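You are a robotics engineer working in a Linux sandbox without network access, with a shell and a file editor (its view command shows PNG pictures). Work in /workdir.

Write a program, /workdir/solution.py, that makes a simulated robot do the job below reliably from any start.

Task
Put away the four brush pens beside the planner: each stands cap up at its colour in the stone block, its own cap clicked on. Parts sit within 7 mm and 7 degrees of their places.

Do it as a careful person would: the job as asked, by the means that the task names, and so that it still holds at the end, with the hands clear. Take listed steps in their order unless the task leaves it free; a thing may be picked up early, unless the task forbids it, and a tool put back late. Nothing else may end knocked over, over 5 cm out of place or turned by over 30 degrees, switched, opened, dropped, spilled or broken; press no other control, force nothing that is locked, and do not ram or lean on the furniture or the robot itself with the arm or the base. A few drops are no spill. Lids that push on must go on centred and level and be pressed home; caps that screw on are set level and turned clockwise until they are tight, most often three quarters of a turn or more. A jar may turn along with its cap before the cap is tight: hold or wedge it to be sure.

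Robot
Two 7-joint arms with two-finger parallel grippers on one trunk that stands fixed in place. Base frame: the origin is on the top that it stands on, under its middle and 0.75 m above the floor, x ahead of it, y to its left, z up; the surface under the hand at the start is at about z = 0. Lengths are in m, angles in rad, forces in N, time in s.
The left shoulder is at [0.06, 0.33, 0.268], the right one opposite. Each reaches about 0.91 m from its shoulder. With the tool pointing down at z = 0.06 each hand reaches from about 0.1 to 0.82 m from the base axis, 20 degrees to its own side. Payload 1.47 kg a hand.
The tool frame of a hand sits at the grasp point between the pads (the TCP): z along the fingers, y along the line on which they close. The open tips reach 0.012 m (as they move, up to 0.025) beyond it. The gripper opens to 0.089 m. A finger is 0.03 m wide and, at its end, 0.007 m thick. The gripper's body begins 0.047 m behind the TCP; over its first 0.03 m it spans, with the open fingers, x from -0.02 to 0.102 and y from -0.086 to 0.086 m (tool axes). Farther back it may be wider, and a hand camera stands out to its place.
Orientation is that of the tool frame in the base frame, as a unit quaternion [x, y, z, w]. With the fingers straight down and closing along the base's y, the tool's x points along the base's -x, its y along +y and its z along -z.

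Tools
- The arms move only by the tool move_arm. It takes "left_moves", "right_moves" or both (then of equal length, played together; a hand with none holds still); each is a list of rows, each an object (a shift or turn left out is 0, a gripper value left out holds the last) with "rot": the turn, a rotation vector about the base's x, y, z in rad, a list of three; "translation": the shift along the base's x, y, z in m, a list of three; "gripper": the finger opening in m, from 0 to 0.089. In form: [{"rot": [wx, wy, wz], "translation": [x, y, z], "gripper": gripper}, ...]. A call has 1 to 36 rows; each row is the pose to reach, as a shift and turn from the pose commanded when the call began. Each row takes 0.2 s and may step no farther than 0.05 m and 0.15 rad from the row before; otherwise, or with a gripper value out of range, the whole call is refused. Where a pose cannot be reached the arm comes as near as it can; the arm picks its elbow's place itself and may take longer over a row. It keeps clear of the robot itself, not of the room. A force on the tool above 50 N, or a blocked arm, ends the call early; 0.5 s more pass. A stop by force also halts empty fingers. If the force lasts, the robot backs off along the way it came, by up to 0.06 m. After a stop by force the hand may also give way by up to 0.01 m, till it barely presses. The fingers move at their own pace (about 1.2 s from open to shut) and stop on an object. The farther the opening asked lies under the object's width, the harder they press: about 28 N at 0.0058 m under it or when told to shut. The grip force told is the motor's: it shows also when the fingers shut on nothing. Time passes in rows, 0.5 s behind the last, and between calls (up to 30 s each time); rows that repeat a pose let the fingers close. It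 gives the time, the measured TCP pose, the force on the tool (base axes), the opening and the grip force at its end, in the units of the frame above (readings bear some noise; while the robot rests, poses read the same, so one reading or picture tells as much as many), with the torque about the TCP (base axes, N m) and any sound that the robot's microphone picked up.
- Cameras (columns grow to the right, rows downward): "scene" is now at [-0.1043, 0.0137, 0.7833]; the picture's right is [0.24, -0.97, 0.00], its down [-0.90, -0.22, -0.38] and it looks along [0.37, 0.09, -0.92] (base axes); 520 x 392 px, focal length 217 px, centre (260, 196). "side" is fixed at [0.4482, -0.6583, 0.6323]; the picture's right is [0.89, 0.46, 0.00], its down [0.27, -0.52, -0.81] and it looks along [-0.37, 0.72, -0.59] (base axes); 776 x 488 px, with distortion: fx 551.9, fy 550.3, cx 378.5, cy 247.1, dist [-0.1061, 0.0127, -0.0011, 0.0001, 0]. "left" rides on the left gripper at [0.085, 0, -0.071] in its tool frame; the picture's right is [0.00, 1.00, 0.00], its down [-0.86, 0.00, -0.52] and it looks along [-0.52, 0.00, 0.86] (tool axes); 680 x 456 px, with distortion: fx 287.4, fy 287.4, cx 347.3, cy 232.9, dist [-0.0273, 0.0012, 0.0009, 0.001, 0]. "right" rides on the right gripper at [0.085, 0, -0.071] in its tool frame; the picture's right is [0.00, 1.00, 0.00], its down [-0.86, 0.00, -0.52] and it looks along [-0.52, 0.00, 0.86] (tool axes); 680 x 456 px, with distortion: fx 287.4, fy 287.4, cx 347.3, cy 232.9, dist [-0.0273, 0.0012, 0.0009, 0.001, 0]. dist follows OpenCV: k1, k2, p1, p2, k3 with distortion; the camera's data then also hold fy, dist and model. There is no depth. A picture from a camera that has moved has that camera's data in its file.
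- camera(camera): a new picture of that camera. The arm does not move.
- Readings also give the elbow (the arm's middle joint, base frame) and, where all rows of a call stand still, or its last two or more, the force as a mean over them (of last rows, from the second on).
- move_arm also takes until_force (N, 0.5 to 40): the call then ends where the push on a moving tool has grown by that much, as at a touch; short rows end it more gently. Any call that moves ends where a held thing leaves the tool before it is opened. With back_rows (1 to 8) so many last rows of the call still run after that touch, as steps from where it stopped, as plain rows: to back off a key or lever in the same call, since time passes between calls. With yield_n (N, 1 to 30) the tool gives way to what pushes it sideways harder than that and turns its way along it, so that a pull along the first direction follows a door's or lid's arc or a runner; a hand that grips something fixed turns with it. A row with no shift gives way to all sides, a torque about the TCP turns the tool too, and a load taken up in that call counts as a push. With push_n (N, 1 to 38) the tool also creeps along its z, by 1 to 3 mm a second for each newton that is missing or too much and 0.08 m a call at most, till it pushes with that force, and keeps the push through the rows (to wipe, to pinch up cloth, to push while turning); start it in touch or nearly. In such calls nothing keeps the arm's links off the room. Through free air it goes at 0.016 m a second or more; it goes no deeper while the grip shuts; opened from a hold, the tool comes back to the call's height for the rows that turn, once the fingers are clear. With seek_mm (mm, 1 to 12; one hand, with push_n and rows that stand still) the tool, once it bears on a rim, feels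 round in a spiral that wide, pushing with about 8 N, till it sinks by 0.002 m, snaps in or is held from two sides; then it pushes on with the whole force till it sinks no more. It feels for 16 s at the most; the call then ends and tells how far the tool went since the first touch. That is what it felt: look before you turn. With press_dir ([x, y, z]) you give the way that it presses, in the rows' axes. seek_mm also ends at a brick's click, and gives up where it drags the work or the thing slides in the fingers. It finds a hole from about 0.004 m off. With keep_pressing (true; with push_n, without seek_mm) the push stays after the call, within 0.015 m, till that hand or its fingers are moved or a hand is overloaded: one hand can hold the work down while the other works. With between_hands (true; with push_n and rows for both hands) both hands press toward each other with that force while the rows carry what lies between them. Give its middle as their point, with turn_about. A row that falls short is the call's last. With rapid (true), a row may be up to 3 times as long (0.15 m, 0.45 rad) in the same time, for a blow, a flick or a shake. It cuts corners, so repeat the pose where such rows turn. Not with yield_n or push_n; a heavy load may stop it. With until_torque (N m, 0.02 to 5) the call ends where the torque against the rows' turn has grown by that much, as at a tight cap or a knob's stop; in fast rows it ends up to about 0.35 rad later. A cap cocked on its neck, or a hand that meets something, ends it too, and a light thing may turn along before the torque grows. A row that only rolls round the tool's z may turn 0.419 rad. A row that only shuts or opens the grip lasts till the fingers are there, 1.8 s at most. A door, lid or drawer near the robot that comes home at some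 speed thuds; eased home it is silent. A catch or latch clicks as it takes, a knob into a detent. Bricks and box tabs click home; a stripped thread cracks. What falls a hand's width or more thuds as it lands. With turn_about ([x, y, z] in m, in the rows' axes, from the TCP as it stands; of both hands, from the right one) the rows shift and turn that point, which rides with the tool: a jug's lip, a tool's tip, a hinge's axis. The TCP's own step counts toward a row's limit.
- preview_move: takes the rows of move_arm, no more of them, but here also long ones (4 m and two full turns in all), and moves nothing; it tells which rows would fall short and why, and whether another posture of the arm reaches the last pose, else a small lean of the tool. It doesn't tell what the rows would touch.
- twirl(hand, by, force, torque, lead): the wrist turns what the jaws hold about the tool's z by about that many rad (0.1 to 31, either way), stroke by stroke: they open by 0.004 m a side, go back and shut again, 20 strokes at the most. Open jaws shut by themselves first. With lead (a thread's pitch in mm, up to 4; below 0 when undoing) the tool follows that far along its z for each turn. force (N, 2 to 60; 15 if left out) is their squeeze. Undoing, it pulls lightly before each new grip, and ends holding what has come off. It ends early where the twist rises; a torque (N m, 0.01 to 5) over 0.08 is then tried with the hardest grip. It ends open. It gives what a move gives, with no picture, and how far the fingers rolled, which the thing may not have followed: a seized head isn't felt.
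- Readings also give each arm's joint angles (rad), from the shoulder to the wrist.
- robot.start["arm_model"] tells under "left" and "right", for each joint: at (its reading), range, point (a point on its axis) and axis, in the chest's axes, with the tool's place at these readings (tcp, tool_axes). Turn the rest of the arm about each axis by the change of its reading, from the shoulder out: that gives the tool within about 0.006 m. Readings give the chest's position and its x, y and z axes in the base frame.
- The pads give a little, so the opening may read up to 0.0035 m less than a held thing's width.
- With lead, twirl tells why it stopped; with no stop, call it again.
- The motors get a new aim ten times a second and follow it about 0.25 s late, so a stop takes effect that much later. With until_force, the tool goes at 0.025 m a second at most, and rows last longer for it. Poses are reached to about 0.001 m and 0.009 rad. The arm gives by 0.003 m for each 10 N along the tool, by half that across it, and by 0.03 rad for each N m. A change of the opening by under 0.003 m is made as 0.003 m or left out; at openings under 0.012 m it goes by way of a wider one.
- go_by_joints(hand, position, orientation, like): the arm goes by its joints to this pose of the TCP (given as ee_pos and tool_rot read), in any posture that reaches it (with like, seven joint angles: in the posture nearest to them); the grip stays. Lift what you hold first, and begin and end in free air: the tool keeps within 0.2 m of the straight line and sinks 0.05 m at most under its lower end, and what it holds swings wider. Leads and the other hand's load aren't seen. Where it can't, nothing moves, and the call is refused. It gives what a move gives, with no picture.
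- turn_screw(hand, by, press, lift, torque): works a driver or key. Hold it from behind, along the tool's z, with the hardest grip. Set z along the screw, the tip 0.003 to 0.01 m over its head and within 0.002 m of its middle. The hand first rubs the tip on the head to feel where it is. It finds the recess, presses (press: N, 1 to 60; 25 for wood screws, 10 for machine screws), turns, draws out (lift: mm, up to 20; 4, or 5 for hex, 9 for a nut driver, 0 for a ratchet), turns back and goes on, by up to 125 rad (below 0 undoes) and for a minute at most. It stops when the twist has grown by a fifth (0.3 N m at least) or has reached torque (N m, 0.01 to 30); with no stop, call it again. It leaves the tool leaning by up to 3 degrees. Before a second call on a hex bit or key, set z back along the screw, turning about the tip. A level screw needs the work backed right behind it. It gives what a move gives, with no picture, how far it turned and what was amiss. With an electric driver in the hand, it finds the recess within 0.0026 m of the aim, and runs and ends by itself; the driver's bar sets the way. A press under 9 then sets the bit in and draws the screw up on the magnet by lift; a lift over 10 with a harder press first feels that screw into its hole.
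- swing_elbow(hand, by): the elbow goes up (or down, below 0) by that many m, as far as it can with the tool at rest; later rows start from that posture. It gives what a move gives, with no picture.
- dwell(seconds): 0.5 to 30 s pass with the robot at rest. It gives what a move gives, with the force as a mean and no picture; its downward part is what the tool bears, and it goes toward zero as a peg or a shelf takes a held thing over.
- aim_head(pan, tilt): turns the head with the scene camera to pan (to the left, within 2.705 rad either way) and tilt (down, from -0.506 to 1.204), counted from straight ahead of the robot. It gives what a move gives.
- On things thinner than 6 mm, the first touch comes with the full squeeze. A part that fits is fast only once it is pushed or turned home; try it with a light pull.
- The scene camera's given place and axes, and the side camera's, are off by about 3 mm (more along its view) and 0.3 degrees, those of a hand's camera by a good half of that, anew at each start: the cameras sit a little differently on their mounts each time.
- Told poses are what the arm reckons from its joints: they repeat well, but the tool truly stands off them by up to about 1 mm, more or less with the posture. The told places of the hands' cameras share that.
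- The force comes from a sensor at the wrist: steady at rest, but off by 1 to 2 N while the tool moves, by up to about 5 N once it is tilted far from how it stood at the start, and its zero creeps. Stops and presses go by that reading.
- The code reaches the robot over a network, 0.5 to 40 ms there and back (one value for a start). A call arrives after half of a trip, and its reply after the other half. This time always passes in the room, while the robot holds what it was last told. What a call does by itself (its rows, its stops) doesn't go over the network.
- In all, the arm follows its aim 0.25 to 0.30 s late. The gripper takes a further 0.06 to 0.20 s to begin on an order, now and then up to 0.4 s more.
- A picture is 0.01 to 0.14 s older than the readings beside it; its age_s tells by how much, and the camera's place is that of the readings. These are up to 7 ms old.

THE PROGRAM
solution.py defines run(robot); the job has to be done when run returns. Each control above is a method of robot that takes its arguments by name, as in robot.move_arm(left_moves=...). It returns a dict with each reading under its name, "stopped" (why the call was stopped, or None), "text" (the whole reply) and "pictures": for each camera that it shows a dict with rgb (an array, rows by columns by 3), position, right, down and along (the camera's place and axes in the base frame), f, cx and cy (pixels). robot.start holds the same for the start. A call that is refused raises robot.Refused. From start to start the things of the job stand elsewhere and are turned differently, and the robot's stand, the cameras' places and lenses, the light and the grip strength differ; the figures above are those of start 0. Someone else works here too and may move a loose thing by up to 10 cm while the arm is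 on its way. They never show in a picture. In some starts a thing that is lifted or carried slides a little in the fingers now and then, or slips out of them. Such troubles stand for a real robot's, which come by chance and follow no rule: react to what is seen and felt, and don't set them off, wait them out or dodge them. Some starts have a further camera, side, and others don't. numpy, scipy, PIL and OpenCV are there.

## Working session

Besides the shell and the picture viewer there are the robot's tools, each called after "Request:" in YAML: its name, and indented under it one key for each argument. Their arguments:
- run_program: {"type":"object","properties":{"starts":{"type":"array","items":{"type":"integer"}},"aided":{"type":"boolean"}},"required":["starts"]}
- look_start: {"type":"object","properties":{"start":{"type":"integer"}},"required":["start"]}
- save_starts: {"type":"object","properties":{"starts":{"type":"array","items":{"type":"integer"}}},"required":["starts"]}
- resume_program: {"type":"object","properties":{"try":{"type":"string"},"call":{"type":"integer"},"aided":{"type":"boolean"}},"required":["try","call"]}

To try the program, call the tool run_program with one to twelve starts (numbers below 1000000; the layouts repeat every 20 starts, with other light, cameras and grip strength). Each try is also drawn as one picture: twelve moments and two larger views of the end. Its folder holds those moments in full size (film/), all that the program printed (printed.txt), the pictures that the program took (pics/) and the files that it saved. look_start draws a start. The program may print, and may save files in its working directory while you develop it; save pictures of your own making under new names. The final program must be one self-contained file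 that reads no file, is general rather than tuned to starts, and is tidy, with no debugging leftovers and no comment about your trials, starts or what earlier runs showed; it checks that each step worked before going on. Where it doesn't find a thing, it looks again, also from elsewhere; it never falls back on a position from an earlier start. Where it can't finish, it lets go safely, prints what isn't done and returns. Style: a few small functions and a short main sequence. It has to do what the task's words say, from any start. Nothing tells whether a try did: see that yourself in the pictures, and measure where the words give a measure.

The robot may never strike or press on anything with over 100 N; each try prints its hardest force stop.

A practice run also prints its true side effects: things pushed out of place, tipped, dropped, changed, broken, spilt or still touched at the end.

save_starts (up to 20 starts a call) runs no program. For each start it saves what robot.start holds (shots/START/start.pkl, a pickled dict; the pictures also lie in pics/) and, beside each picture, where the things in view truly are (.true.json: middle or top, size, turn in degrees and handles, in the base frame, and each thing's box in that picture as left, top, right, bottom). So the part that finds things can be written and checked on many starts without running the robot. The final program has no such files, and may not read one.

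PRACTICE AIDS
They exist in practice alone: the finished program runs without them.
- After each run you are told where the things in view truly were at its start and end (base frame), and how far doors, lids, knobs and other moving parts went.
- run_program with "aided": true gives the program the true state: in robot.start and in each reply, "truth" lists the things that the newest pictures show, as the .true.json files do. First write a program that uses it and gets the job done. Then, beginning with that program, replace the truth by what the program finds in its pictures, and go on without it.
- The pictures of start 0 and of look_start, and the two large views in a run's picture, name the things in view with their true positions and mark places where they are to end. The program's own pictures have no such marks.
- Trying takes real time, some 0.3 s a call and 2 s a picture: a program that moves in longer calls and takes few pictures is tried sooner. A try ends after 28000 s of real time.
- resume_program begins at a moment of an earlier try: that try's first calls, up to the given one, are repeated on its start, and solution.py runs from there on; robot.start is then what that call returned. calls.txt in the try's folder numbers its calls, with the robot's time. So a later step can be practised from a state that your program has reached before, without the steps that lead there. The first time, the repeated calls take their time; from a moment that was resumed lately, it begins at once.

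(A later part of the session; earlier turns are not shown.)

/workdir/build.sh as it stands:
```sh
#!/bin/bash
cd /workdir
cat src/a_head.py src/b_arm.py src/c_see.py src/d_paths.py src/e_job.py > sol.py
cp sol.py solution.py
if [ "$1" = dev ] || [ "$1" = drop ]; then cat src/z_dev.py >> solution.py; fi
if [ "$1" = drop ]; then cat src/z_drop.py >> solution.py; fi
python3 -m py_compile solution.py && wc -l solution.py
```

```bash
cd /workdir && ./build.sh && wc -l solution.py && python3 -m pyflakes solution.py 2>&1 | head; awk 'length>110' solution.py | wc -l; sed -n 1,330p solution.py
```

```text
1080 solution.py
1080 solution.py
python3.13: No module named pyflakes
52
"""Stand the four brush pens in the stone block, each at its colour, and click their caps on."""
import itertools
from dataclasses import dataclass

import cv2
import numpy as np
from numpy.lib.stride_tricks import sliding_window_view
from scipy import ndimage
from scipy.optimize import least_squares, linear_sum_assignment
from scipy.spatial.transform import Rotation

UP = np.array([0.0, 0.0, 1.0])
CHANCE = np.random.default_rng(0)  # so that a second attempt differs from the first

# The things, in m.
BLOCK_TOP, HOLE_FLOOR = 0.056, 0.012
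HOLE_ROW = 0.045 * (np.arange(4) - 1.5)
PEN_LENGTH, CAP_LENGTH = 0.179, 0.048
HALF_LENGTH = {"pen": PEN_LENGTH / 2, "cap": CAP_LENGTH / 2}
CAPPED_TOP = 0.201
DESK_DEPTH = 0.63  # the stores at the back of the desk are left alone

# The hand, in its tool frame.
CAMERA = np.array([0.085, 0.0, -0.071])
GAZE = np.array([-0.52, 0.0, 0.854])
GRIP_DEPTH = 0.02  # of a rod's axis, taken with the fingers' ends down on the desk
WIDE, NARROW = 0.089, 0.022  # openings: to see past the fingers, and to pass them round a rod
FINGER_EDGES = 0.001 * np.array([  # round an open finger's outline as the camera sees it; y counts from the pad
    [[15.2, 7.3, -3], [15.2, 7.3, 9]], [[14.2, 6, 11.3], [14.2, 2, 11.3]],
    [[11, 0.6, 11.7], [-11, 0.6, 11.7]], [[-14.9, 0.2, 6], [-14.9, 0.2, -20]]])
PAD_TINT = np.array([1.12, 1.0, 0.86])  # of the grey pads over the wooden desk, in white light


class Trouble(Exception):
    """A step did not work out and has to be tried again."""


def unit(v):
    return v / np.linalg.norm(v, axis=-1, keepdims=True)


def heading(angle):
    return np.array([np.cos(angle), np.sin(angle), 0.0])


def frame(x, z):
    """Axes (as columns) with x as given and z as near to the given one as may be."""
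    x = unit(np.asarray(x, float))
    y = unit(np.cross(z, x))
    return np.column_stack([x, y, np.cross(x, y)])


def pitched(rot, pitch, roll=0.0):
    """Tool axes turned about their y (fingers toward the camera's side), after a roll about their x."""
    return rot @ Rotation.from_euler("XY", [roll, pitch]).as_matrix()


# ---------------------------------------------------------------- the arms

def upright_shoulder(joints):
    """The same postures, with the shoulder turned half round in those whose upper arm is twisted over."""
    twin = joints * [1, -1, 1, 1, 1, 1, 1] - np.sign(joints) * [np.pi, 0, np.pi, 0, 0, 0, 0]
    return np.where(np.abs(joints[:, 2:3]) > np.pi / 2, twin, joints)


class Hand:
    """One arm: its readings, its moves and a kinematic model to choose postures with."""

    def __init__(self, robot, name):
        self.robot, self.name = robot, name
        model, chest = robot.start["arm_model"][name], np.array(robot.start["chest position"])
        self.zero = np.array(model["at"])
        self.low, self.high = np.array(model["range"]).T
        self.pivots, self.axes = np.array(model["point"]) + chest, unit(np.array(model["axis"]))
        self.tcp = np.array(model["tcp"]) + chest
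        self.tool = Rotation.from_matrix(np.transpose(model["tool_axes"])).as_matrix()
        self.base = self.pivots[0] * [1, 1, 0]
        self.read(robot.start)
        self.eye, self.gains = CAMERA, 1.0
        self.move(grip=WIDE)
        pic = self.picture()
        self.eye, self.gains = CAMERA + mount_error(pic, self), white_balance(pic, self)

    def read(self, reply):
        self.pos = np.array(reply[self.name + "_ee_pos"])
        self.rot = Rotation.from_quat(reply[self.name + "_tool_rot"]).as_matrix()
        self.joints = np.array(reply[self.name + "_joint angles"])
        self.width = reply[self.name + "_width"]
        return reply

    def holds(self):
        return 0.0085 < self.width < 0.016

    def keep_hold(self):
        if not self.holds():
            raise Trouble(f"the {self.name} hand is empty")

    def picture(self):
        pic = self.robot.camera(camera=self.name)["pictures"][self.name]
        return {**pic, "position": self.pos + self.rot @ self.eye, "gains": self.gains}

    def move(self, pos=None, rot=None, grip=None, step=0.04, **options):
        """Go along a straight line and settle; returns the reply of the last call made."""
        shift = np.zeros(3) if pos is None else pos - self.pos
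        turn = np.zeros(3) if rot is None else Rotation.from_matrix(rot @ self.rot.T).as_rotvec()
        count = max(1, int(np.ceil(max(np.linalg.norm(shift) / step, np.linalg.norm(turn) / 0.13))))
        for first in range(0, count, 35):
            rows = [{"translation": (shift * i / count).tolist(), "rot": (turn * i / count).tolist()}
                    for i in range(1, min(35, count - first) + 1)]
            if grip is not None:
                rows[0]["gripper"] = grip
            reply = self.read(self.robot.move_arm(**{self.name + "_moves": rows + rows[-1:]}, **options))
            if reply["stopped"]:
                break
        return reply

    def go(self, pos, rot=None, grip=None):
        """A straight move through free air that has to arrive; low down near the stores it feels its way."""
        wary = pos[2] < STORES_TOP and pos[0] + max(self.rot[0] @ CAMERA, 0) > STORES_FRONT - 0.05
        reply = self.move(pos, rot, grip, **({"until_force": 4} if wary else {}))
        if reply["stopped"] or np.linalg.norm(self.pos - pos) > 0.008:
            raise Trouble(f"the {self.name} hand fell short: {reply['stopped']}")

    def forward(self, joints):
        """Tool place, tool axes, pivots and joint axes for each row of joint angles."""
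        rot, shift = np.tile(np.eye(3), (len(joints), 1, 1)), np.zeros((len(joints), 3))
        pivots, axes = [], []
        for pivot, axis, angle in zip(self.pivots, self.axes, (joints - self.zero).T):
            pivots.append(rot @ pivot + shift)
            axes.append(rot @ axis)
            rot = Rotation.from_rotvec(axes[-1] * angle[:, None]).as_matrix() @ rot
            shift = pivots[-1] - rot @ pivot
        return rot @ self.tcp + shift, rot @ self.tool, np.stack(pivots, 1), np.stack(axes, 1)

    def inverse(self, pos, rot, joints, rounds):
        """Damped least squares from each row of joint angles; also tells which rows arrived."""
        for _ in range(rounds):
            at, turned, pivots, axes = self.forward(joints)
            error = np.hstack([pos - at, 0.3 * Rotation.from_matrix(rot @ turned.transpose(0, 2, 1)).as_rotvec()])
            jac = np.concatenate([np.cross(axes, at[:, None] - pivots), 0.3 * axes], 2)
            step = (jac @ np.linalg.solve(jac.transpose(0, 2, 1) @ jac + 4e-4 * np.eye(6), error[..., None]))[..., 0]
            step /= np.maximum(1, np.abs(step).max(1, keepdims=True) / 0.4)
            joints = np.clip(joints + step, self.low, self.high)
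        return joints, np.linalg.norm(error, axis=1) < 0.002

    def clearance(self, joints, posts, opening, held=0.0):
        """The least gap between the arm, as a string of balls, and the upright posts, for each row of angles."""
        at, rot, pivots, _ = self.forward(joints)
        y = opening / 2
        half = np.array([[0.009, y + 0.003, 0.018, 0.006], [-0.009, y + 0.003, 0.018, 0.006],
                         [0, y + 0.005, 0.003, 0.0095], [0, y + 0.01, -0.022, 0.009], [0, y + 0.022, -0.038, 0.009],
                         [0, 0.65 * y + 0.046, -0.05, 0.011], [0, 0.024, -0.075, 0.03], [held, 0, 0.018, 0.004]])
        tool = np.vstack([half, half * [-1, -1, 1, 1],
                          [[0.087, 0, -0.075, 0.028], [0, 0, -0.12, 0.05], [0, 0, -0.17, 0.045], [0, 0, -0.235, 0.05]]])
        shoulder, elbow, wrist, flange = pivots[:, 1], pivots[:, 3], pivots[:, 4], pivots[:, 6]
        arm = np.stack([0.3 * shoulder + 0.7 * elbow, elbow, (2 * elbow + wrist) / 3, (elbow + 2 * wrist) / 3,
                        wrist, (wrist + flange) / 2], 1)
        balls = np.concatenate([at[:, None] + tool[:, :3] @ rot.transpose(0, 2, 1), arm], 1)
        radii = np.concatenate([tool[:, 3], [0.07, 0.08, 0.06, 0.055, 0.055, 0.045]])
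        beside = np.linalg.norm(balls[:, :, None, :2] - posts[:, :2], axis=-1) - posts[:, 2]
        beyond = np.maximum(posts[:, 3] - balls[..., 2:], balls[..., 2:] - posts[:, 4])
        gaps = np.hypot(np.maximum(beside, 0), np.maximum(beyond, 0)).min(-1)
        return (np.minimum(gaps, np.where(radii > 0.02, balls[..., 2], 1)) - radii).min(1)

    def plan(self, paths, posts, held=0.0):
        """Rate paths, each a list of (place, axes, opening). Gives the best rating (above 0 is feasible),
        that path's index, and the joint angles in which to begin it."""
        tries = 16
        places, rots, openings = (np.repeat([[pose[k] for pose in path] for path in paths], tries, 0) for k in range(3))
        joints = CHANCE.uniform([-0.7, -0.5, -0.9, 1.2, -1.2, 0.7, -2.8], [0.7, 0.8, 0.9, 2.8, 1.2, 2.0, 2.8],
                                (len(places), 7))
        wrists = places[:, -1] - 0.24 * rots[:, -1, :, 2] - self.base
        joints[:, 0] += self.axes[0, 2] * np.arctan2(wrists[:, 1], wrists[:, 0])
        rating, slouch = np.ones(len(joints)), 0
        for k in reversed(range(places.shape[1])):
            joints, arrived = self.inverse(places[:, k], rots[:, k], joints, 40 if k == places.shape[1] - 1 else 12)
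            joints = upright_shoulder(joints)
            slouch = np.maximum(slouch, np.abs(joints[:, 2]) + np.abs(joints[:, 4]) / 2)
            spare = np.minimum(np.minimum(joints - self.low, self.high - joints).min(1), joints[:, 5] - 0.05)
            gap = self.clearance(joints, posts, openings[0, k], held)
            rating = np.minimum.reduce([rating, np.where(arrived, 1, -1), (spare - 0.03) / 0.3, (gap - 0.003) / 0.04])
        rating = np.where(rating > 0, rating / (1 + 0.3 * slouch), rating)
        return rating.max(), rating.argmax() // tries, joints[rating.argmax()]

    def travel(self, goal, posts, held=0.0):
        """Swing by the joints into a posture, in stages or higher up if that way is clearer or the other is refused."""
        def gap(start, end):
            line = np.linspace(start, end, 12)[1:-1]
            lowest = self.forward(line)[0][:, 2].min()
            return min(self.clearance(line, posts, self.width, held).min(), lowest - 0.15, 0.04)

        for stage in range(7):
            between = self.joints + np.array([[0.5], [0.25]]) * (goal - self.joints)
            pos, rot, _, _ = self.forward(between)
            vias = np.vstack([between, *(self.inverse(pos + lift * UP, rot, between, 12)[0] for lift in (0.08, 0.16))])
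            gaps = np.array([[gap(self.joints, via), gap(via, goal)] for via in vias])
            least = gaps.min(1)
            if least[0] >= max(least.max() - 0.01 * stage, 0.005) and self.swing(goal):
                return
            if not any(self.swing(vias[k]) for k in np.argsort(-least, kind="stable") if gaps[k, 0] >= 0.005):
                break
        raise Trouble(f"no clear way for the {self.name} arm")

    def swing(self, goal):
        """One move by the joints; tells whether the robot took it on."""
        pos, rot, _, _ = self.forward(goal[None])
        try:
            reply = self.read(self.robot.go_by_joints(
                hand=self.name, position=pos[0].tolist(), like=goal.tolist(),
                orientation=Rotation.from_matrix(rot[0]).as_quat().tolist()))
        except self.robot.Refused:
            return False
        if reply["stopped"]:
            raise Trouble(f"the {self.name} arm was stopped: {reply['stopped']}")
        return True

# ---------------------------------------------------------------- seeing

COLOURS = {"ochre": (155, 120, 55), "sand": (195, 175, 150), "sage": (95, 105, 80), "rose": (140, 95, 95)}
CAP_TINTS = np.array([[0.81, 0.24, -0.79], [1.02, 0.6, 0.38], [0.44, 0.24, -0.06], [0.7, 0.06, -0.07]])  # log(body / collar)
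PEN_TINTS = np.array([  # log(brush / cone), log(dotted / plain)
    [[0.18, -0.28, -0.74], [0.19, 0.07, -0.01]], [[0.3, -0.07, -0.23], [0.26, 0.15, 0.11]],
    [[0.08, -0.22, -0.42], [0.07, 0.05, 0.01]], [[0.16, -0.36, -0.46], [0.13, 0.02, 0.01]]])
PEN_TEAL = 0.166  # from the butt to the brush
PEN_OUTLINE = 0.001 * np.array([[-3, 0, 30, 138, 142, 153, 166, 178], [0, 8, 9.5, 9.5, 8.3, 7.8, 4.5, 0]])  # along, width
NECK = 0.157  # the height of a standing pen's plain part, above its lettering
CAP_COLLAR = 0.0175  # the teal part at the mouth
LENGTHWISE, DEPTHWISE = np.linspace([-0.003, 0], [0.003, 0], 31), np.linspace([0, -0.012], [0, 0.006], 91)
SWATCH_OFFSET, SWATCH_HALF = 0.0268, np.array([0.0146, 0.011])


@dataclass(eq=False)
class Rod:
    """A pen or a cap; its axis runs from the butt to the tip, or from the closed end to the mouth."""
    kind: str
    middle: np.ndarray
    axis: np.ndarray
    costs: np.ndarray = 0.0  # how badly each of the colours fits it
    colour: str = None


@dataclass
class Block:
    middle: np.ndarray  # of the row of holes, on the top
    angle: float
    costs: np.ndarray  # how badly each of the colours has fitted each swatch so far

    def __post_init__(self):
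        self.row, self.side = heading(self.angle), heading(self.angle - np.pi / 2)
        places = linear_sum_assignment(self.costs.T)[1]
        self.holes = {colour: self.middle + HOLE_ROW[k] * self.row for colour, k in zip(COLOURS, places)}


def sample(pic, points):
    """The picture's colours at a grid of points in space; zero only where they are out of view."""
    rel = points - pic["position"]
    depth = np.maximum(rel @ pic["along"], 1e-3)
    x, y = rel @ pic["right"] / depth, rel @ pic["down"] / depth
    k1, k2, p1, p2, k3 = pic.get("dist", np.zeros(5))
    r2 = np.minimum(x * x + y * y, 4.0)
    radial = 1 + r2 * (k1 + r2 * (k2 + r2 * k3))
    u = pic["f"] * (x * radial + 2 * p1 * x * y + p2 * (r2 + 2 * x * x)) + pic["cx"] - 0.5
    v = pic.get("fy", pic["f"]) * (y * radial + p1 * (r2 + 2 * y * y) + 2 * p2 * x * y) + pic["cy"] - 0.5
    rgb = pic["rgb"].astype(np.float32) + 0.01
    return pic["gains"] * cv2.remap(rgb, u.astype(np.float32), v.astype(np.float32), cv2.INTER_LINEAR)


def grid(origin, first, along_first, second, along_second):
    """Points of a plane, indexed by the steps along its first and its second direction."""
    return origin + along_first[:, None, None] * first + along_second[None, :, None] * second


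def top_view(pic, centre, half, pitch):
    steps = np.arange(-half, half, pitch)
    points = grid(centre, heading(0), steps, heading(np.pi / 2), steps)
    return sample(pic, points), points


def coolness(rgb):
    return (np.minimum(rgb[..., 1], rgb[..., 2]) - rgb[..., 0]) / (rgb.max(-1) + 15)


def teal(rgb):
    """From 0 to 1: how surely a colour, lit from above, is that of the barrels."""
    return np.clip((coolness(rgb) - 0.07) / 0.09, 0, 1)


def chroma(rgb):
    logs = np.log(np.asarray(rgb, float) + 8)
    return logs - logs.mean(-1, keepdims=True)


def colour_costs(rgb):
    return np.linalg.norm(chroma(rgb) - chroma(list(COLOURS.values())), axis=1)


def centre_line(pic, middle, axis, side, half, reach=0.008):
    """Shift and turn a line, within the plane of axis and side, onto the middle of the teal band near it."""
    along, across = np.arange(-half, half, 0.001), np.arange(-reach, reach + 1e-6, 0.0004)
    for _ in range(3):
        band = teal(sample(pic, grid(middle, axis, along, side, across)))
        full = band.sum(1) * 0.0004 > 0.004
        if full.sum() < 0.3 * len(along):
            return None
        offsets, stations = band[full] @ across / band[full].sum(1), along[full]
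        weights = np.ones(len(stations))
        for _ in range(4):
            slope, offset = np.polyfit(stations, offsets, 1, w=weights)
            weights = 1 / np.hypot(1, (offsets - slope * stations - offset) / 0.0003)
        middle, axis, side = middle + offset * side, unit(axis + slope * side), unit(side - slope * axis)
    return middle, axis


def strip(pic, origin, axis, along, reach):
    """The colours on a band along a line, turned to face the camera, in steps of 0.5 mm across."""
    side = unit(np.cross(axis, origin - pic["position"]))
    return sample(pic, grid(origin, axis, along, side, np.arange(-reach, reach + 1e-6, 0.0005)))


def teal_run(rgb):
    """The row at which the barrel, with which a strip begins, gives way to the brush."""
    rows = coolness(rgb).max(1)
    level = np.median(rows[:len(rows) // 3])
    return np.argmax(np.cumsum(np.clip(rows - level + 0.1, -0.1, 0.03)))


def dark_widths(rgb):
    """How wide the dark band down the middle of a strip is in each row; its narrower side counts."""
    red, middle = rgb[..., 0] + 5, rgb.shape[1] // 2
    dark = np.clip((0.76 - red / np.percentile(red, 85, axis=1, keepdims=True)) / 0.3, 0, 1)
```

```bash
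cd /workdir && sed -n 330,700p solution.py
```

```text
    dark = np.clip((0.76 - red / np.percentile(red, 85, axis=1, keepdims=True)) / 0.3, 0, 1)
    halves = [np.maximum.accumulate(half[:, -16:], axis=1) for half in (dark[:, :middle], dark[:, :middle:-1])]
    return np.minimum(*halves).sum(1) * 0.001


def match_pen(pic, middle, axis):
    """The uncapped pen on this line, if there is one: a dark band of a pen's outline, teal but for the brush.
    One end may be marred by a neighbour."""
    along = np.arange(-200, 201) * 0.001
    rgb = strip(pic, middle, axis, along, 0.016)
    rows = dark_widths(rgb), teal(rgb[:, 26:39]).max(1), ~rgb[:, [20, 44]].any(-1).all(1)
    fits = []
    for way, scale in itertools.product((1, -1), np.arange(0.96, 1.17, 0.02)):
        reach = round(102 * scale)
        stations = PEN_LENGTH / 2 + way * along[200 - reach:201 + reach] / scale
        barrel = (stations > -0.002) & (stations < PEN_TEAL)
        width, tint, unseen = (sliding_window_view(row, len(stations)) for row in rows)
        misfit = np.minimum(np.abs(width / scale - np.interp(stations, *PEN_OUTLINE)) / 0.003, 1) + np.abs(tint - barrel) / 2
        misfit[unseen] = 1.5
        ends = [misfit[:, np.abs(stations - end) < 0.012].mean(1) for end in (0, PEN_TEAL)]
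        total = misfit[:, barrel].mean(1) + np.min(ends, 0) + 0.3 * np.max(ends, 0)
        fits.append((total.min(), way, along[total.argmin() + reach], unseen[total.argmin(), 5:-5].any()))
    total, way, shift, cut_off = min(fits)
    return Rod("pen", middle + shift * axis, way * axis) if total < 1.25 and not cut_off else None


def pen_at(pic, middle, axis):
    line = centre_line(pic, middle, axis, np.cross(UP, axis), 0.06)
    return line and match_pen(pic, *line)


def cap_at(pic, spot):
    """The cap whose teal collar is at this spot, if a body of one of the four colours joins it."""
    rgb, points = top_view(pic, spot, 0.016, 0.0005)
    cool = ndimage.gaussian_filter(coolness(rgb), 1.6)
    parts, _ = ndimage.label(cool > min(0.115, cool[24:40, 24:40].mean() - 0.06))
    collar, core = points[parts == parts[24:40, 24:40].max()].mean(0), slice(15, 34)

    def view(angle, near, far):
        return strip(pic, collar, -heading(angle), np.arange(near, far, 0.001), 0.012)

    def stands_out(angle):
        logs = np.log(view(angle, 0.014, 0.052) + 8)
        profile = logs[:20].mean(0)
        around = [profile[:6].mean(0), profile[-6:].mean(0), logs[-4:, core].mean((0, 1))]
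        contrast = np.minimum([np.linalg.norm(profile[core] - other, axis=1).mean() for other in around], 0.6)
        return contrast.min() + 0.2 * contrast.mean() - 2 * np.linalg.norm(logs[:20, core].std(0), axis=1).mean()

    def sharpness(angle):
        logs = np.log(view(angle, -0.004, 0.034) + 8)
        return sum(np.square(np.diff(part.mean(0), axis=0)).sum() for part in (logs[:9], logs[16:]))

    rough = max(np.radians(np.arange(0, 360, 5)), key=stands_out)
    angle = max(rough + np.radians(np.arange(-10, 10.1, 0.5)), key=sharpness)
    body, band = view(angle, 0.015, 0.034)[:, core], view(angle, -0.004, 0.004)[:, core]
    matt = np.argsort(body[..., 2].mean(0))[:7]
    off = np.log(body[:, matt].mean((0, 1)) + 8) - np.log(band[:, matt].mean((0, 1)) + 8) - CAP_TINTS
    costs = np.linalg.norm(off - 0.5 * off.mean(1, keepdims=True), axis=1)
    in_view = view(angle, -0.012, 0.042).any(-1).all()
    two_tone = coolness(band).mean() > max(coolness(body).mean(), -0.02) + 0.1
    if not in_view or not two_tone or stands_out(rough) < 0.15 or costs.min() > 0.4:
        return None
    return Rod("cap", collar - (CAP_LENGTH - CAP_COLLAR) / 2 * heading(angle), heading(angle), costs)


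def longest_line(points):
    """The middle and direction of the narrow band that holds the most of these points."""
    def crowd(angle):
        counts, edges = np.histogram((points - points.mean(0)) @ heading(angle), 200, (-0.2, 0.2))
        counts = np.convolve(counts, np.ones(5), "same")
        return counts.max(), angle, edges[counts.argmax()] + 0.001

    _, angle, offset = max(crowd(angle) for angle in np.radians(np.arange(180)))
    near = np.abs((points - points.mean(0)) @ heading(angle) - offset) < 0.007
    return np.median(points[near], axis=0), heading(angle + np.pi / 2), near


def off_pens(points, pens):
    """Those of the points that lie on none of the pens."""
    for pen in pens:
        along = (points - pen.middle) @ pen.axis
        across = np.linalg.norm(points - pen.middle - along[:, None] * pen.axis, axis=1)
        points = points[(np.abs(along) > PEN_LENGTH / 2 + 0.004) | (across > 0.007)]
    return points


def find_rods(pic, centre, half, pitch=0.001):
    """The loose pens and caps around centre, taken to lie at its height."""
    rgb, points = top_view(pic, centre, half, pitch)
    mask = ndimage.binary_closing(ndimage.gaussian_filter(teal(rgb), 0.0008 / pitch) > 0.5, iterations=2)
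    labels, _ = ndimage.label(mask)
    blobs = [points[box][labels[box] == label] for label, box in enumerate(ndimage.find_objects(labels), 1)]
    blobs = [blob for blob in blobs if blob[:, 0].mean() < DESK_DEPTH]
    pens = []
    for blob in sorted(blobs, key=len, reverse=True):
        blob = off_pens(blob, pens)
        while 200e-6 < len(blob) * pitch ** 2 < 6000e-6:
            middle, axis, near = longest_line(blob)
            pens += filter(None, [pen_at(pic, middle, axis)])
            blob = off_pens(blob[~near], pens)
    rests = [off_pens(blob, pens) for blob in blobs]
    collars = [rest for rest in rests if 40e-6 < len(rest) * pitch ** 2 < 500e-6 and np.linalg.norm(rest.std(0)) < 0.011]
    rods = pens + [cap_at(pic, collar.mean(0)) for collar in collars]
    return [rod for rod in rods if rod and rod.middle[0] < DESK_DEPTH]


def block_template(angle, pitch):
    steps = np.arange(-0.11, 0.11 + 1e-6, pitch)
    points = grid(np.zeros(3), heading(0), steps, heading(np.pi / 2), steps)
    along, across = points @ heading(angle), points @ heading(angle - np.pi / 2)
    local = np.abs(along[..., None] - HOLE_ROW).min(-1)
    shade = np.where((np.abs(along) < 0.093) & (np.abs(across - 0.007) < 0.0355), 1.0, 0.5)
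    shade[(local < SWATCH_HALF[0]) & (np.abs(across - SWATCH_OFFSET) < SWATCH_HALF[1])] = 0.4
    shade[np.hypot(local, across) < 0.008] = 0.3
    return shade.astype(np.float32), ((np.abs(along) < 0.097) & (np.abs(across - 0.007) < 0.038)).astype(np.float32)


def edge_offsets(pic, spots, outward, reach, brightness):
    """How far from each spot, along its direction, the picture brightens fastest, and how fast."""
    steps = np.arange(-reach, reach, 0.0002)
    profiles = brightness(sample(pic, spots[:, None] + steps[:, None] * outward[:, None]), axis=-1)
    rise = ndimage.gaussian_filter1d(profiles, 3, order=1)
    return steps[rise.argmax(1)], rise.max(1)


def mount_error(pic, hand):
    """How far a hand's camera truly sits from its nominal place, in the tool frame, going by the open fingers."""
    spots, outward = [], []
    for side, edge in itertools.product((1, -1), FINGER_EDGES):
        start, end = (edge + [0, hand.width / 2, 0]) * [1, side, 1]
        spots += list(np.linspace(start, end, 12))
        outward += [side * unit(np.cross(start - CAMERA, end - start))] * 12
    spots, outward, error = np.array(spots), np.array(outward), np.zeros(3)
    for reach in (0.006, 0.003, 0.002):
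        offsets, _ = edge_offsets(pic, hand.pos + (spots - error) @ hand.rot.T, outward @ hand.rot.T, reach, np.max)
        error += least_squares(lambda v: (outward @ v + offsets) / 0.0003, np.zeros(3), loss="cauchy").x
    return error


def white_balance(pic, hand):
    """The gains that take the colour cast out of a hand's pictures, going by the pads of the open fingers."""
    x, y, z = hand.rot.T
    pads = [grid(hand.pos + side * hand.width / 2 * y, x, np.linspace(-0.009, 0.009, 8), z, np.linspace(-0.015, 0.006, 8))
            for side in (1, -1)]
    shade = np.median(sample(pic, np.concatenate(pads)), axis=(0, 1))
    return np.clip(PAD_TINT * shade[1] / shade, 0.8, 1.25).astype(np.float32)


def fit_swatches(pic, middle, angle):
    """Move the block's pose onto the edges of its swatches; also tells what share of them agrees."""
    steps = np.linspace(-0.8, 0.8, 9)
    sides = [((sign, t), (sign, 0)) for sign in (-1, 1) for t in steps]
    sides += [(spot[::-1], normal[::-1]) for spot, normal in sides]
    spots = np.array([[x, SWATCH_OFFSET] + SWATCH_HALF * spot for x in HOLE_ROW for spot, _ in sides])
    normals = np.array([normal for _ in HOLE_ROW for _, normal in sides])
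    for reach in (0.005, 0.003, 0.002):
        axes = np.array([heading(angle), heading(angle - np.pi / 2)])
        arms, outward = spots @ axes, normals @ axes
        offsets, rise = edge_offsets(pic, middle + arms, outward, reach, np.min)
        rates = np.column_stack([outward[:, :2], np.cross(arms, outward)[:, 2], np.ones(len(spots))])
        fit = least_squares(lambda v: rates @ v - offsets, np.zeros(4), loss="cauchy", f_scale=0.0004,
                            x_scale=[1, 1, 20, 1], gtol=1e-14)
        middle, angle = middle + [*fit.x[:2], 0], angle + fit.x[2]
    return middle, angle, np.mean((np.abs(fit.fun) < 0.0007) & (rise > 0.8))


def block_guesses(pic, centre, half, pitch=0.002):
    """The likeliest poses of the block around centre, each also shifted by one hole."""
    rgb, points = top_view(pic, np.array([*centre[:2], BLOCK_TOP]), half + 0.11, pitch)
    white = ndimage.gaussian_filter(rgb.min(-1), 0.7)
    found = []
    for angle in np.radians(np.arange(0, 360, 4)):
        template, mask = block_template(angle, pitch)
        scores = np.nan_to_num(cv2.matchTemplate(white, template, cv2.TM_CCOEFF_NORMED, mask=mask), posinf=0, neginf=0)
        scores[scores > 1] = 0
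        peak = np.unravel_index(scores.argmax(), scores.shape)
        found.append((scores.max(), angle, points[tuple(np.array(peak) + len(template) // 2)]))
    return [(middle + shift * heading(angle), angle)
            for _, angle, middle in sorted(found, key=lambda f: -f[0])[:5] for shift in (0, -0.045, 0.045)]


def find_block(pic, centre, half, known):
    """The block as this picture shows it, if it does; where it was last known to stand counts for something."""
    fits = [fit_swatches(pic, *guess) for guess in block_guesses(pic, centre, half)]
    if known:
        *pose, agreeing = fit_swatches(pic, known.middle, known.angle)
        fits.append((*pose, agreeing + 0.08))
    middle, angle, agreeing = max(fits, key=lambda fit: fit[2])
    if agreeing < 0.5:
        return None
    row, side = heading(angle), heading(angle - np.pi / 2)
    patches = [sample(pic, grid(middle + x * row + SWATCH_OFFSET * side, row, np.linspace(-0.012, 0.012, 13),
                                side, np.linspace(-0.008, 0.008, 9))) for x in HOLE_ROW]
    costs = np.minimum([colour_costs(np.median(patch, axis=(0, 1))) for patch in patches], 0.3)
    return Block(middle, angle, costs + (known.costs if known else 0))


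def triangulate(pics, points):
    """Where the sight lines from each picture's camera through its point come closest."""
    across = [np.eye(3) - np.outer(ray, ray) for ray in (unit(p - pic["position"]) for pic, p in zip(pics, points))]
    return np.linalg.solve(sum(across), sum(a @ pic["position"] for a, pic in zip(across, pics)))


def stereo_line(pics, lines, near):
    """The line in space that shows as each picture's (point, direction): its point nearest to near, and its axis."""
    normals = np.array([unit(np.cross(point - pic["position"], axis)) for pic, (point, axis) in zip(pics, lines)])
    axis = unit(np.cross(*normals))
    axis *= np.sign(axis @ lines[0][1])
    levels = [normal @ pic["position"] for normal, pic in zip(normals, pics)]
    return np.linalg.solve(np.vstack([normals, axis]), [*levels, axis @ near]), axis


def stereo_rod(pics, rods):
    """One rod in space from how it shows in two pictures, if they agree."""
    if rods[0].axis @ rods[1].axis < 0.8:
        return None
    if rods[0].kind == "cap":
        collars = [rod.middle + (CAP_LENGTH - CAP_COLLAR) / 2 * rod.axis for rod in rods]
        middle = triangulate(pics, collars) - (CAP_LENGTH - CAP_COLLAR) / 2 * rods[0].axis
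        return Rod("cap", middle, unit(rods[0].axis + rods[1].axis), (rods[0].costs + rods[1].costs) / 2)
    pen = match_pen(pics[0], *stereo_line(pics, [(rod.middle, rod.axis) for rod in rods], rods[0].middle))
    if pen:
        pen.costs = sum(pen_colour_costs(pic, pen) for pic in pics)
    return pen


def pen_tints(pic, pen):
    """How a pen's brush differs from the cone behind it, and its dotted stretch from the plain barrel."""
    butt, stations = pen.middle - PEN_LENGTH / 2 * pen.axis, np.arange(0.14, 0.185, 0.0005)

    def shade(start, end, reach):
        return np.log(strip(pic, butt, pen.axis, np.arange(start, end, 0.0005), reach).mean((0, 1)) + 8)

    edge = stations[teal_run(strip(pic, butt, pen.axis, stations, 0.0005))]
    return np.array([shade(edge + 0.002, edge + 0.006, 0.0005) - shade(edge - 0.007, edge - 0.0015, 0.0005),
                     shade(0.031, 0.053, 0.003) - (shade(0.015, 0.021, 0.003) + shade(0.064, 0.072, 0.003)) / 2])


def pen_colour_costs(pic, pen):
    """How badly each of the four colours fits a pen; hue counts for more than brightness."""
    off = (pen_tints(pic, pen) - PEN_TINTS) * [[1], [2]]
    return np.linalg.norm(off - 0.75 * off.mean(-1, keepdims=True), axis=(1, 2))


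def held_pen(pic, hand, pen):
    """The pen in the tool frame, from where its two ends show; pen is how it was last known to sit there."""
    pivot = pen.middle - pen.axis * pen.middle[0] / pen.axis[0]
    line = hand.pos + hand.rot @ pivot, hand.rot @ pen.axis
    upper, lower = np.arange(0.035, 0.105, 0.0003), np.arange(-0.025, -0.125, -0.0005)
    last = teal_run(strip(pic, *line, upper, 0.0015))
    red = np.percentile(strip(pic, *line, lower, 0.0025)[..., 0], 25, axis=1)
    rise = ndimage.gaussian_filter1d(np.log(red + 30), 3, order=1)
    butt = np.argmax(rise > 0.35 * rise.max())
    butt += np.argmax(rise[butt:butt + 10])
    if rise.max() < 0.04 or not 30 < last < len(upper) - 5:
        return None
    sights = [unit(pivot + end * pen.axis - hand.eye) for end in (lower[butt], upper[last])]
    return seat_pen(pivot, hand.eye, sights, [(-PEN_LENGTH / 2, -0.0043), (PEN_TEAL - PEN_LENGTH / 2, -0.002)])


def seat_pen(pivot, eye, sights, marks):
    """Slide and turn a pen through the pivot, between the pads, till its marks (along, outward) lie on the sights."""
    def pose(v):
        return pivot + v[0] * pitched(np.eye(3), v[1])[:, 0], pitched(np.eye(3), v[1])

    def misses(v):
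        middle, rot = pose(v)
        return [np.cross(sight, middle + rot @ [along, 0, out] - eye)[1] * 1e3
                for sight, (along, out) in zip(sights, marks)]

    middle, rot = pose(least_squares(misses, [0.0, 0.0]).x)
    return Rod("pen", middle, rot[:, 0])


def held_cap(pic, hand, cap, shifts):
    """The cap in the tool frame, moved by that one of the shifts (along it, across it) at which its dark mouth shows."""
    axes, steps = frame(cap.axis, UP).T, np.arange(-0.0048, 0.0049, 0.0004)
    disc = grid(np.zeros(3), axes[1], steps, axes[2], steps)[np.hypot(steps[:, None], steps) < 0.0048]
    middles = cap.middle + shifts @ axes[::2]
    mouths = middles[:, None] + CAP_LENGTH / 2 * cap.axis + disc
    shade = np.log(sample(pic, hand.pos + mouths @ hand.rot.T)[..., 1:].sum(-1) + 20).mean(1)
    return Rod("cap", middles[shade.argmin()], cap.axis, colour=cap.colour)


def standing_pen(pic, neck):
    """The point beside neck at which a standing pen's neck shows, going by its outline, if one does."""
    side = unit(np.cross(UP, neck - pic["position"]))
    heights, shifts = np.arange(-0.016, 0.02, 0.001), np.arange(-0.011, 0.011, 0.0001)
    halves, edges = np.interp(NECK - HOLE_FLOOR + heights, *PEN_OUTLINE) / 2 + 0.0003, []
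    for sign in (-1, 1):
        across = sign * halves[:, None] + np.outer(1 + heights / 0.125, shifts)  # it leans from the hole
        redness = sample(pic, neck + heights[:, None, None] * UP + across[..., None] * side) @ [3, -2, 0]
        rise = sign * ndimage.gaussian_filter1d(redness, 5, order=1)
        edges.append(np.maximum((np.sign(rise) * np.sqrt(np.abs(rise))).mean(0), 0))
    best = np.sqrt(edges).sum(0).argmax()
    return neck + shifts[best] * side if np.min(edges, 0)[best] > 0.75 else None
# ---------------------------------------------------------------- paths

FIXED_POSTS = [  # x, y, radius, bottom, top: the head's pole and the crowded far corners of the desk
    [0, 0, 0.055, 0, 0.14], [-0.03, 0, 0.035, 0, 0.9], [0.75, 0.62, 0.28, 0, 0.16], [0.75, -0.62, 0.28, 0, 0.16]]
STORES_FRONT, STORES_TOP = 0.58, 0.16
HOVER, DEPTH = 0.035, 0.03  # of a pen's butt: over its hole, and in it when it is let go
ENTRY = 0.05  # of a cap over its seat, clear of the brush
CLEAR = 0.27  # a hand above this height is clear of all the things
OPEN_AIR = np.array([0.38, 0.0, 0.28])
ASIDES = np.array([(-0.04, 0.04), (0.07, 0.0), (-0.07, 0.0)])  # pairs of places from which a rod may be measured


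@dataclass
class Grip:
    lean: float
    roll: float
    merit: float
    way: int = 1  # -1: the camera at the butt or closed end, which is only good for laying the rod elsewhere


GRIPS = [Grip(0, 0, 1.0), Grip(-0.2, 0, 0.4), Grip(0.2, 0, 0.4)]
GRIPS += [Grip(lean, roll, 0.15) for lean in (0, -0.2, 0.2) for roll in (-0.13, 0.13)]
GRIPS += [Grip(lean, 0, 0.03, way=-1) for lean in (0, -0.15, -0.3)]


def posts_of(block):
    centre = block.middle + 0.007 * block.side
    posts = [[*(centre + s * block.row)[:2], 0.036, 0, BLOCK_TOP] for s in np.linspace(-0.06, 0.06, 5)]
    return posts + [[*(centre + s * block.row + t * block.side)[:2], 0.012, 0, BLOCK_TOP]
                    for s in (-0.083, 0.083) for t in (-0.026, 0.026)]


def facing(block, rot, aside):
    """The tool's place at which its camera sees the block's swatches past the fingers and what they hold."""
    target = block.middle + (0.085 * (block.side @ rot[:, 1]) + aside) * rot[:, 1]
    return target - rot @ (CAMERA + 0.33 * unit(GAZE + [0.12, 0, 0.07]))


def grasp_pose(rod, grip):
    """Tool place and axes that take a rod by the fingers' ends, just above what it lies on."""
    rot = pitched(frame(grip.way * rod.axis, -UP), grip.lean, grip.roll)
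    shift = 0.0 if rod.kind == "pen" else -0.004 if grip.way > 0 else -0.011
    raised = 0.0007 + 0.015 * abs(grip.lean) + (NARROW / 2 + 0.008) * abs(grip.roll)
    return rod.middle + shift * rod.axis - (GRIP_DEPTH + raised) * rot[:, 2], rot


def grasp_path(rod, grip, asides):
    """Entry, on the way, the two looks, above, halfway down, grasp."""
    pos, rot = grasp_pose(rod, grip)
    look = pos + 0.085 * UP + (0.025 if rod.kind == "pen" else 0) * rot[:, 0]
    entry = look + [0.4, 0.4, 1.0] * (OPEN_AIR - look)
    high = [entry, (entry + look) / 2, *(look + aside * rot[:, 1] for aside in asides), pos + 0.085 * UP]
    return [(at, rot, WIDE) for at in high] + [(at, rot, NARROW) for at in (pos + 0.04 * UP, pos)]


def upright_pose(held, angle, end):
    """Tool place and axes, facing this way, at which a held pen has its butt, or a cap its mouth, down at end."""
    way, length = (1, PEN_LENGTH) if held.kind == "pen" else (-1, CAP_LENGTH)
    rot = frame(way * UP, heading(angle)) @ frame(held.axis, UP).T
    return end + length / 2 * UP - rot @ held.middle, rot


def pen_path(block, held, angle, aside):
    """Look at the block, on the way, ready, the two steps of drawing back, above the hole, in the hole."""
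    above, rot = upright_pose(held, angle, block.holes[held.colour] + HOVER * UP)
    inside, tilted = above - (HOVER + DEPTH) * UP, pitched(frame(UP, heading(angle)), -np.pi / 4)
    look, ready = facing(block, tilted, aside), above + 0.04 * UP - 0.02 * heading(angle)
    return [(look, tilted, 0.01), ((look + ready) / 2, pitched(rot, -np.pi / 8), 0.01), (ready, rot, 0.02),
            (inside + 0.06 * UP - 0.045 * heading(angle), rot, 0.02), (inside - 0.025 * heading(angle), rot, 0.02),
            (above, rot, 0.02), (inside, rot, 0.02)]


def cap_path(block, held, angle, aside):
    """Look at the block, on the way, the two looks at the pen, above the tip, pressed home."""
    home, rot = upright_pose(held, angle, np.array([*block.holes[held.colour][:2], CAPPED_TOP - CAP_LENGTH]))
```

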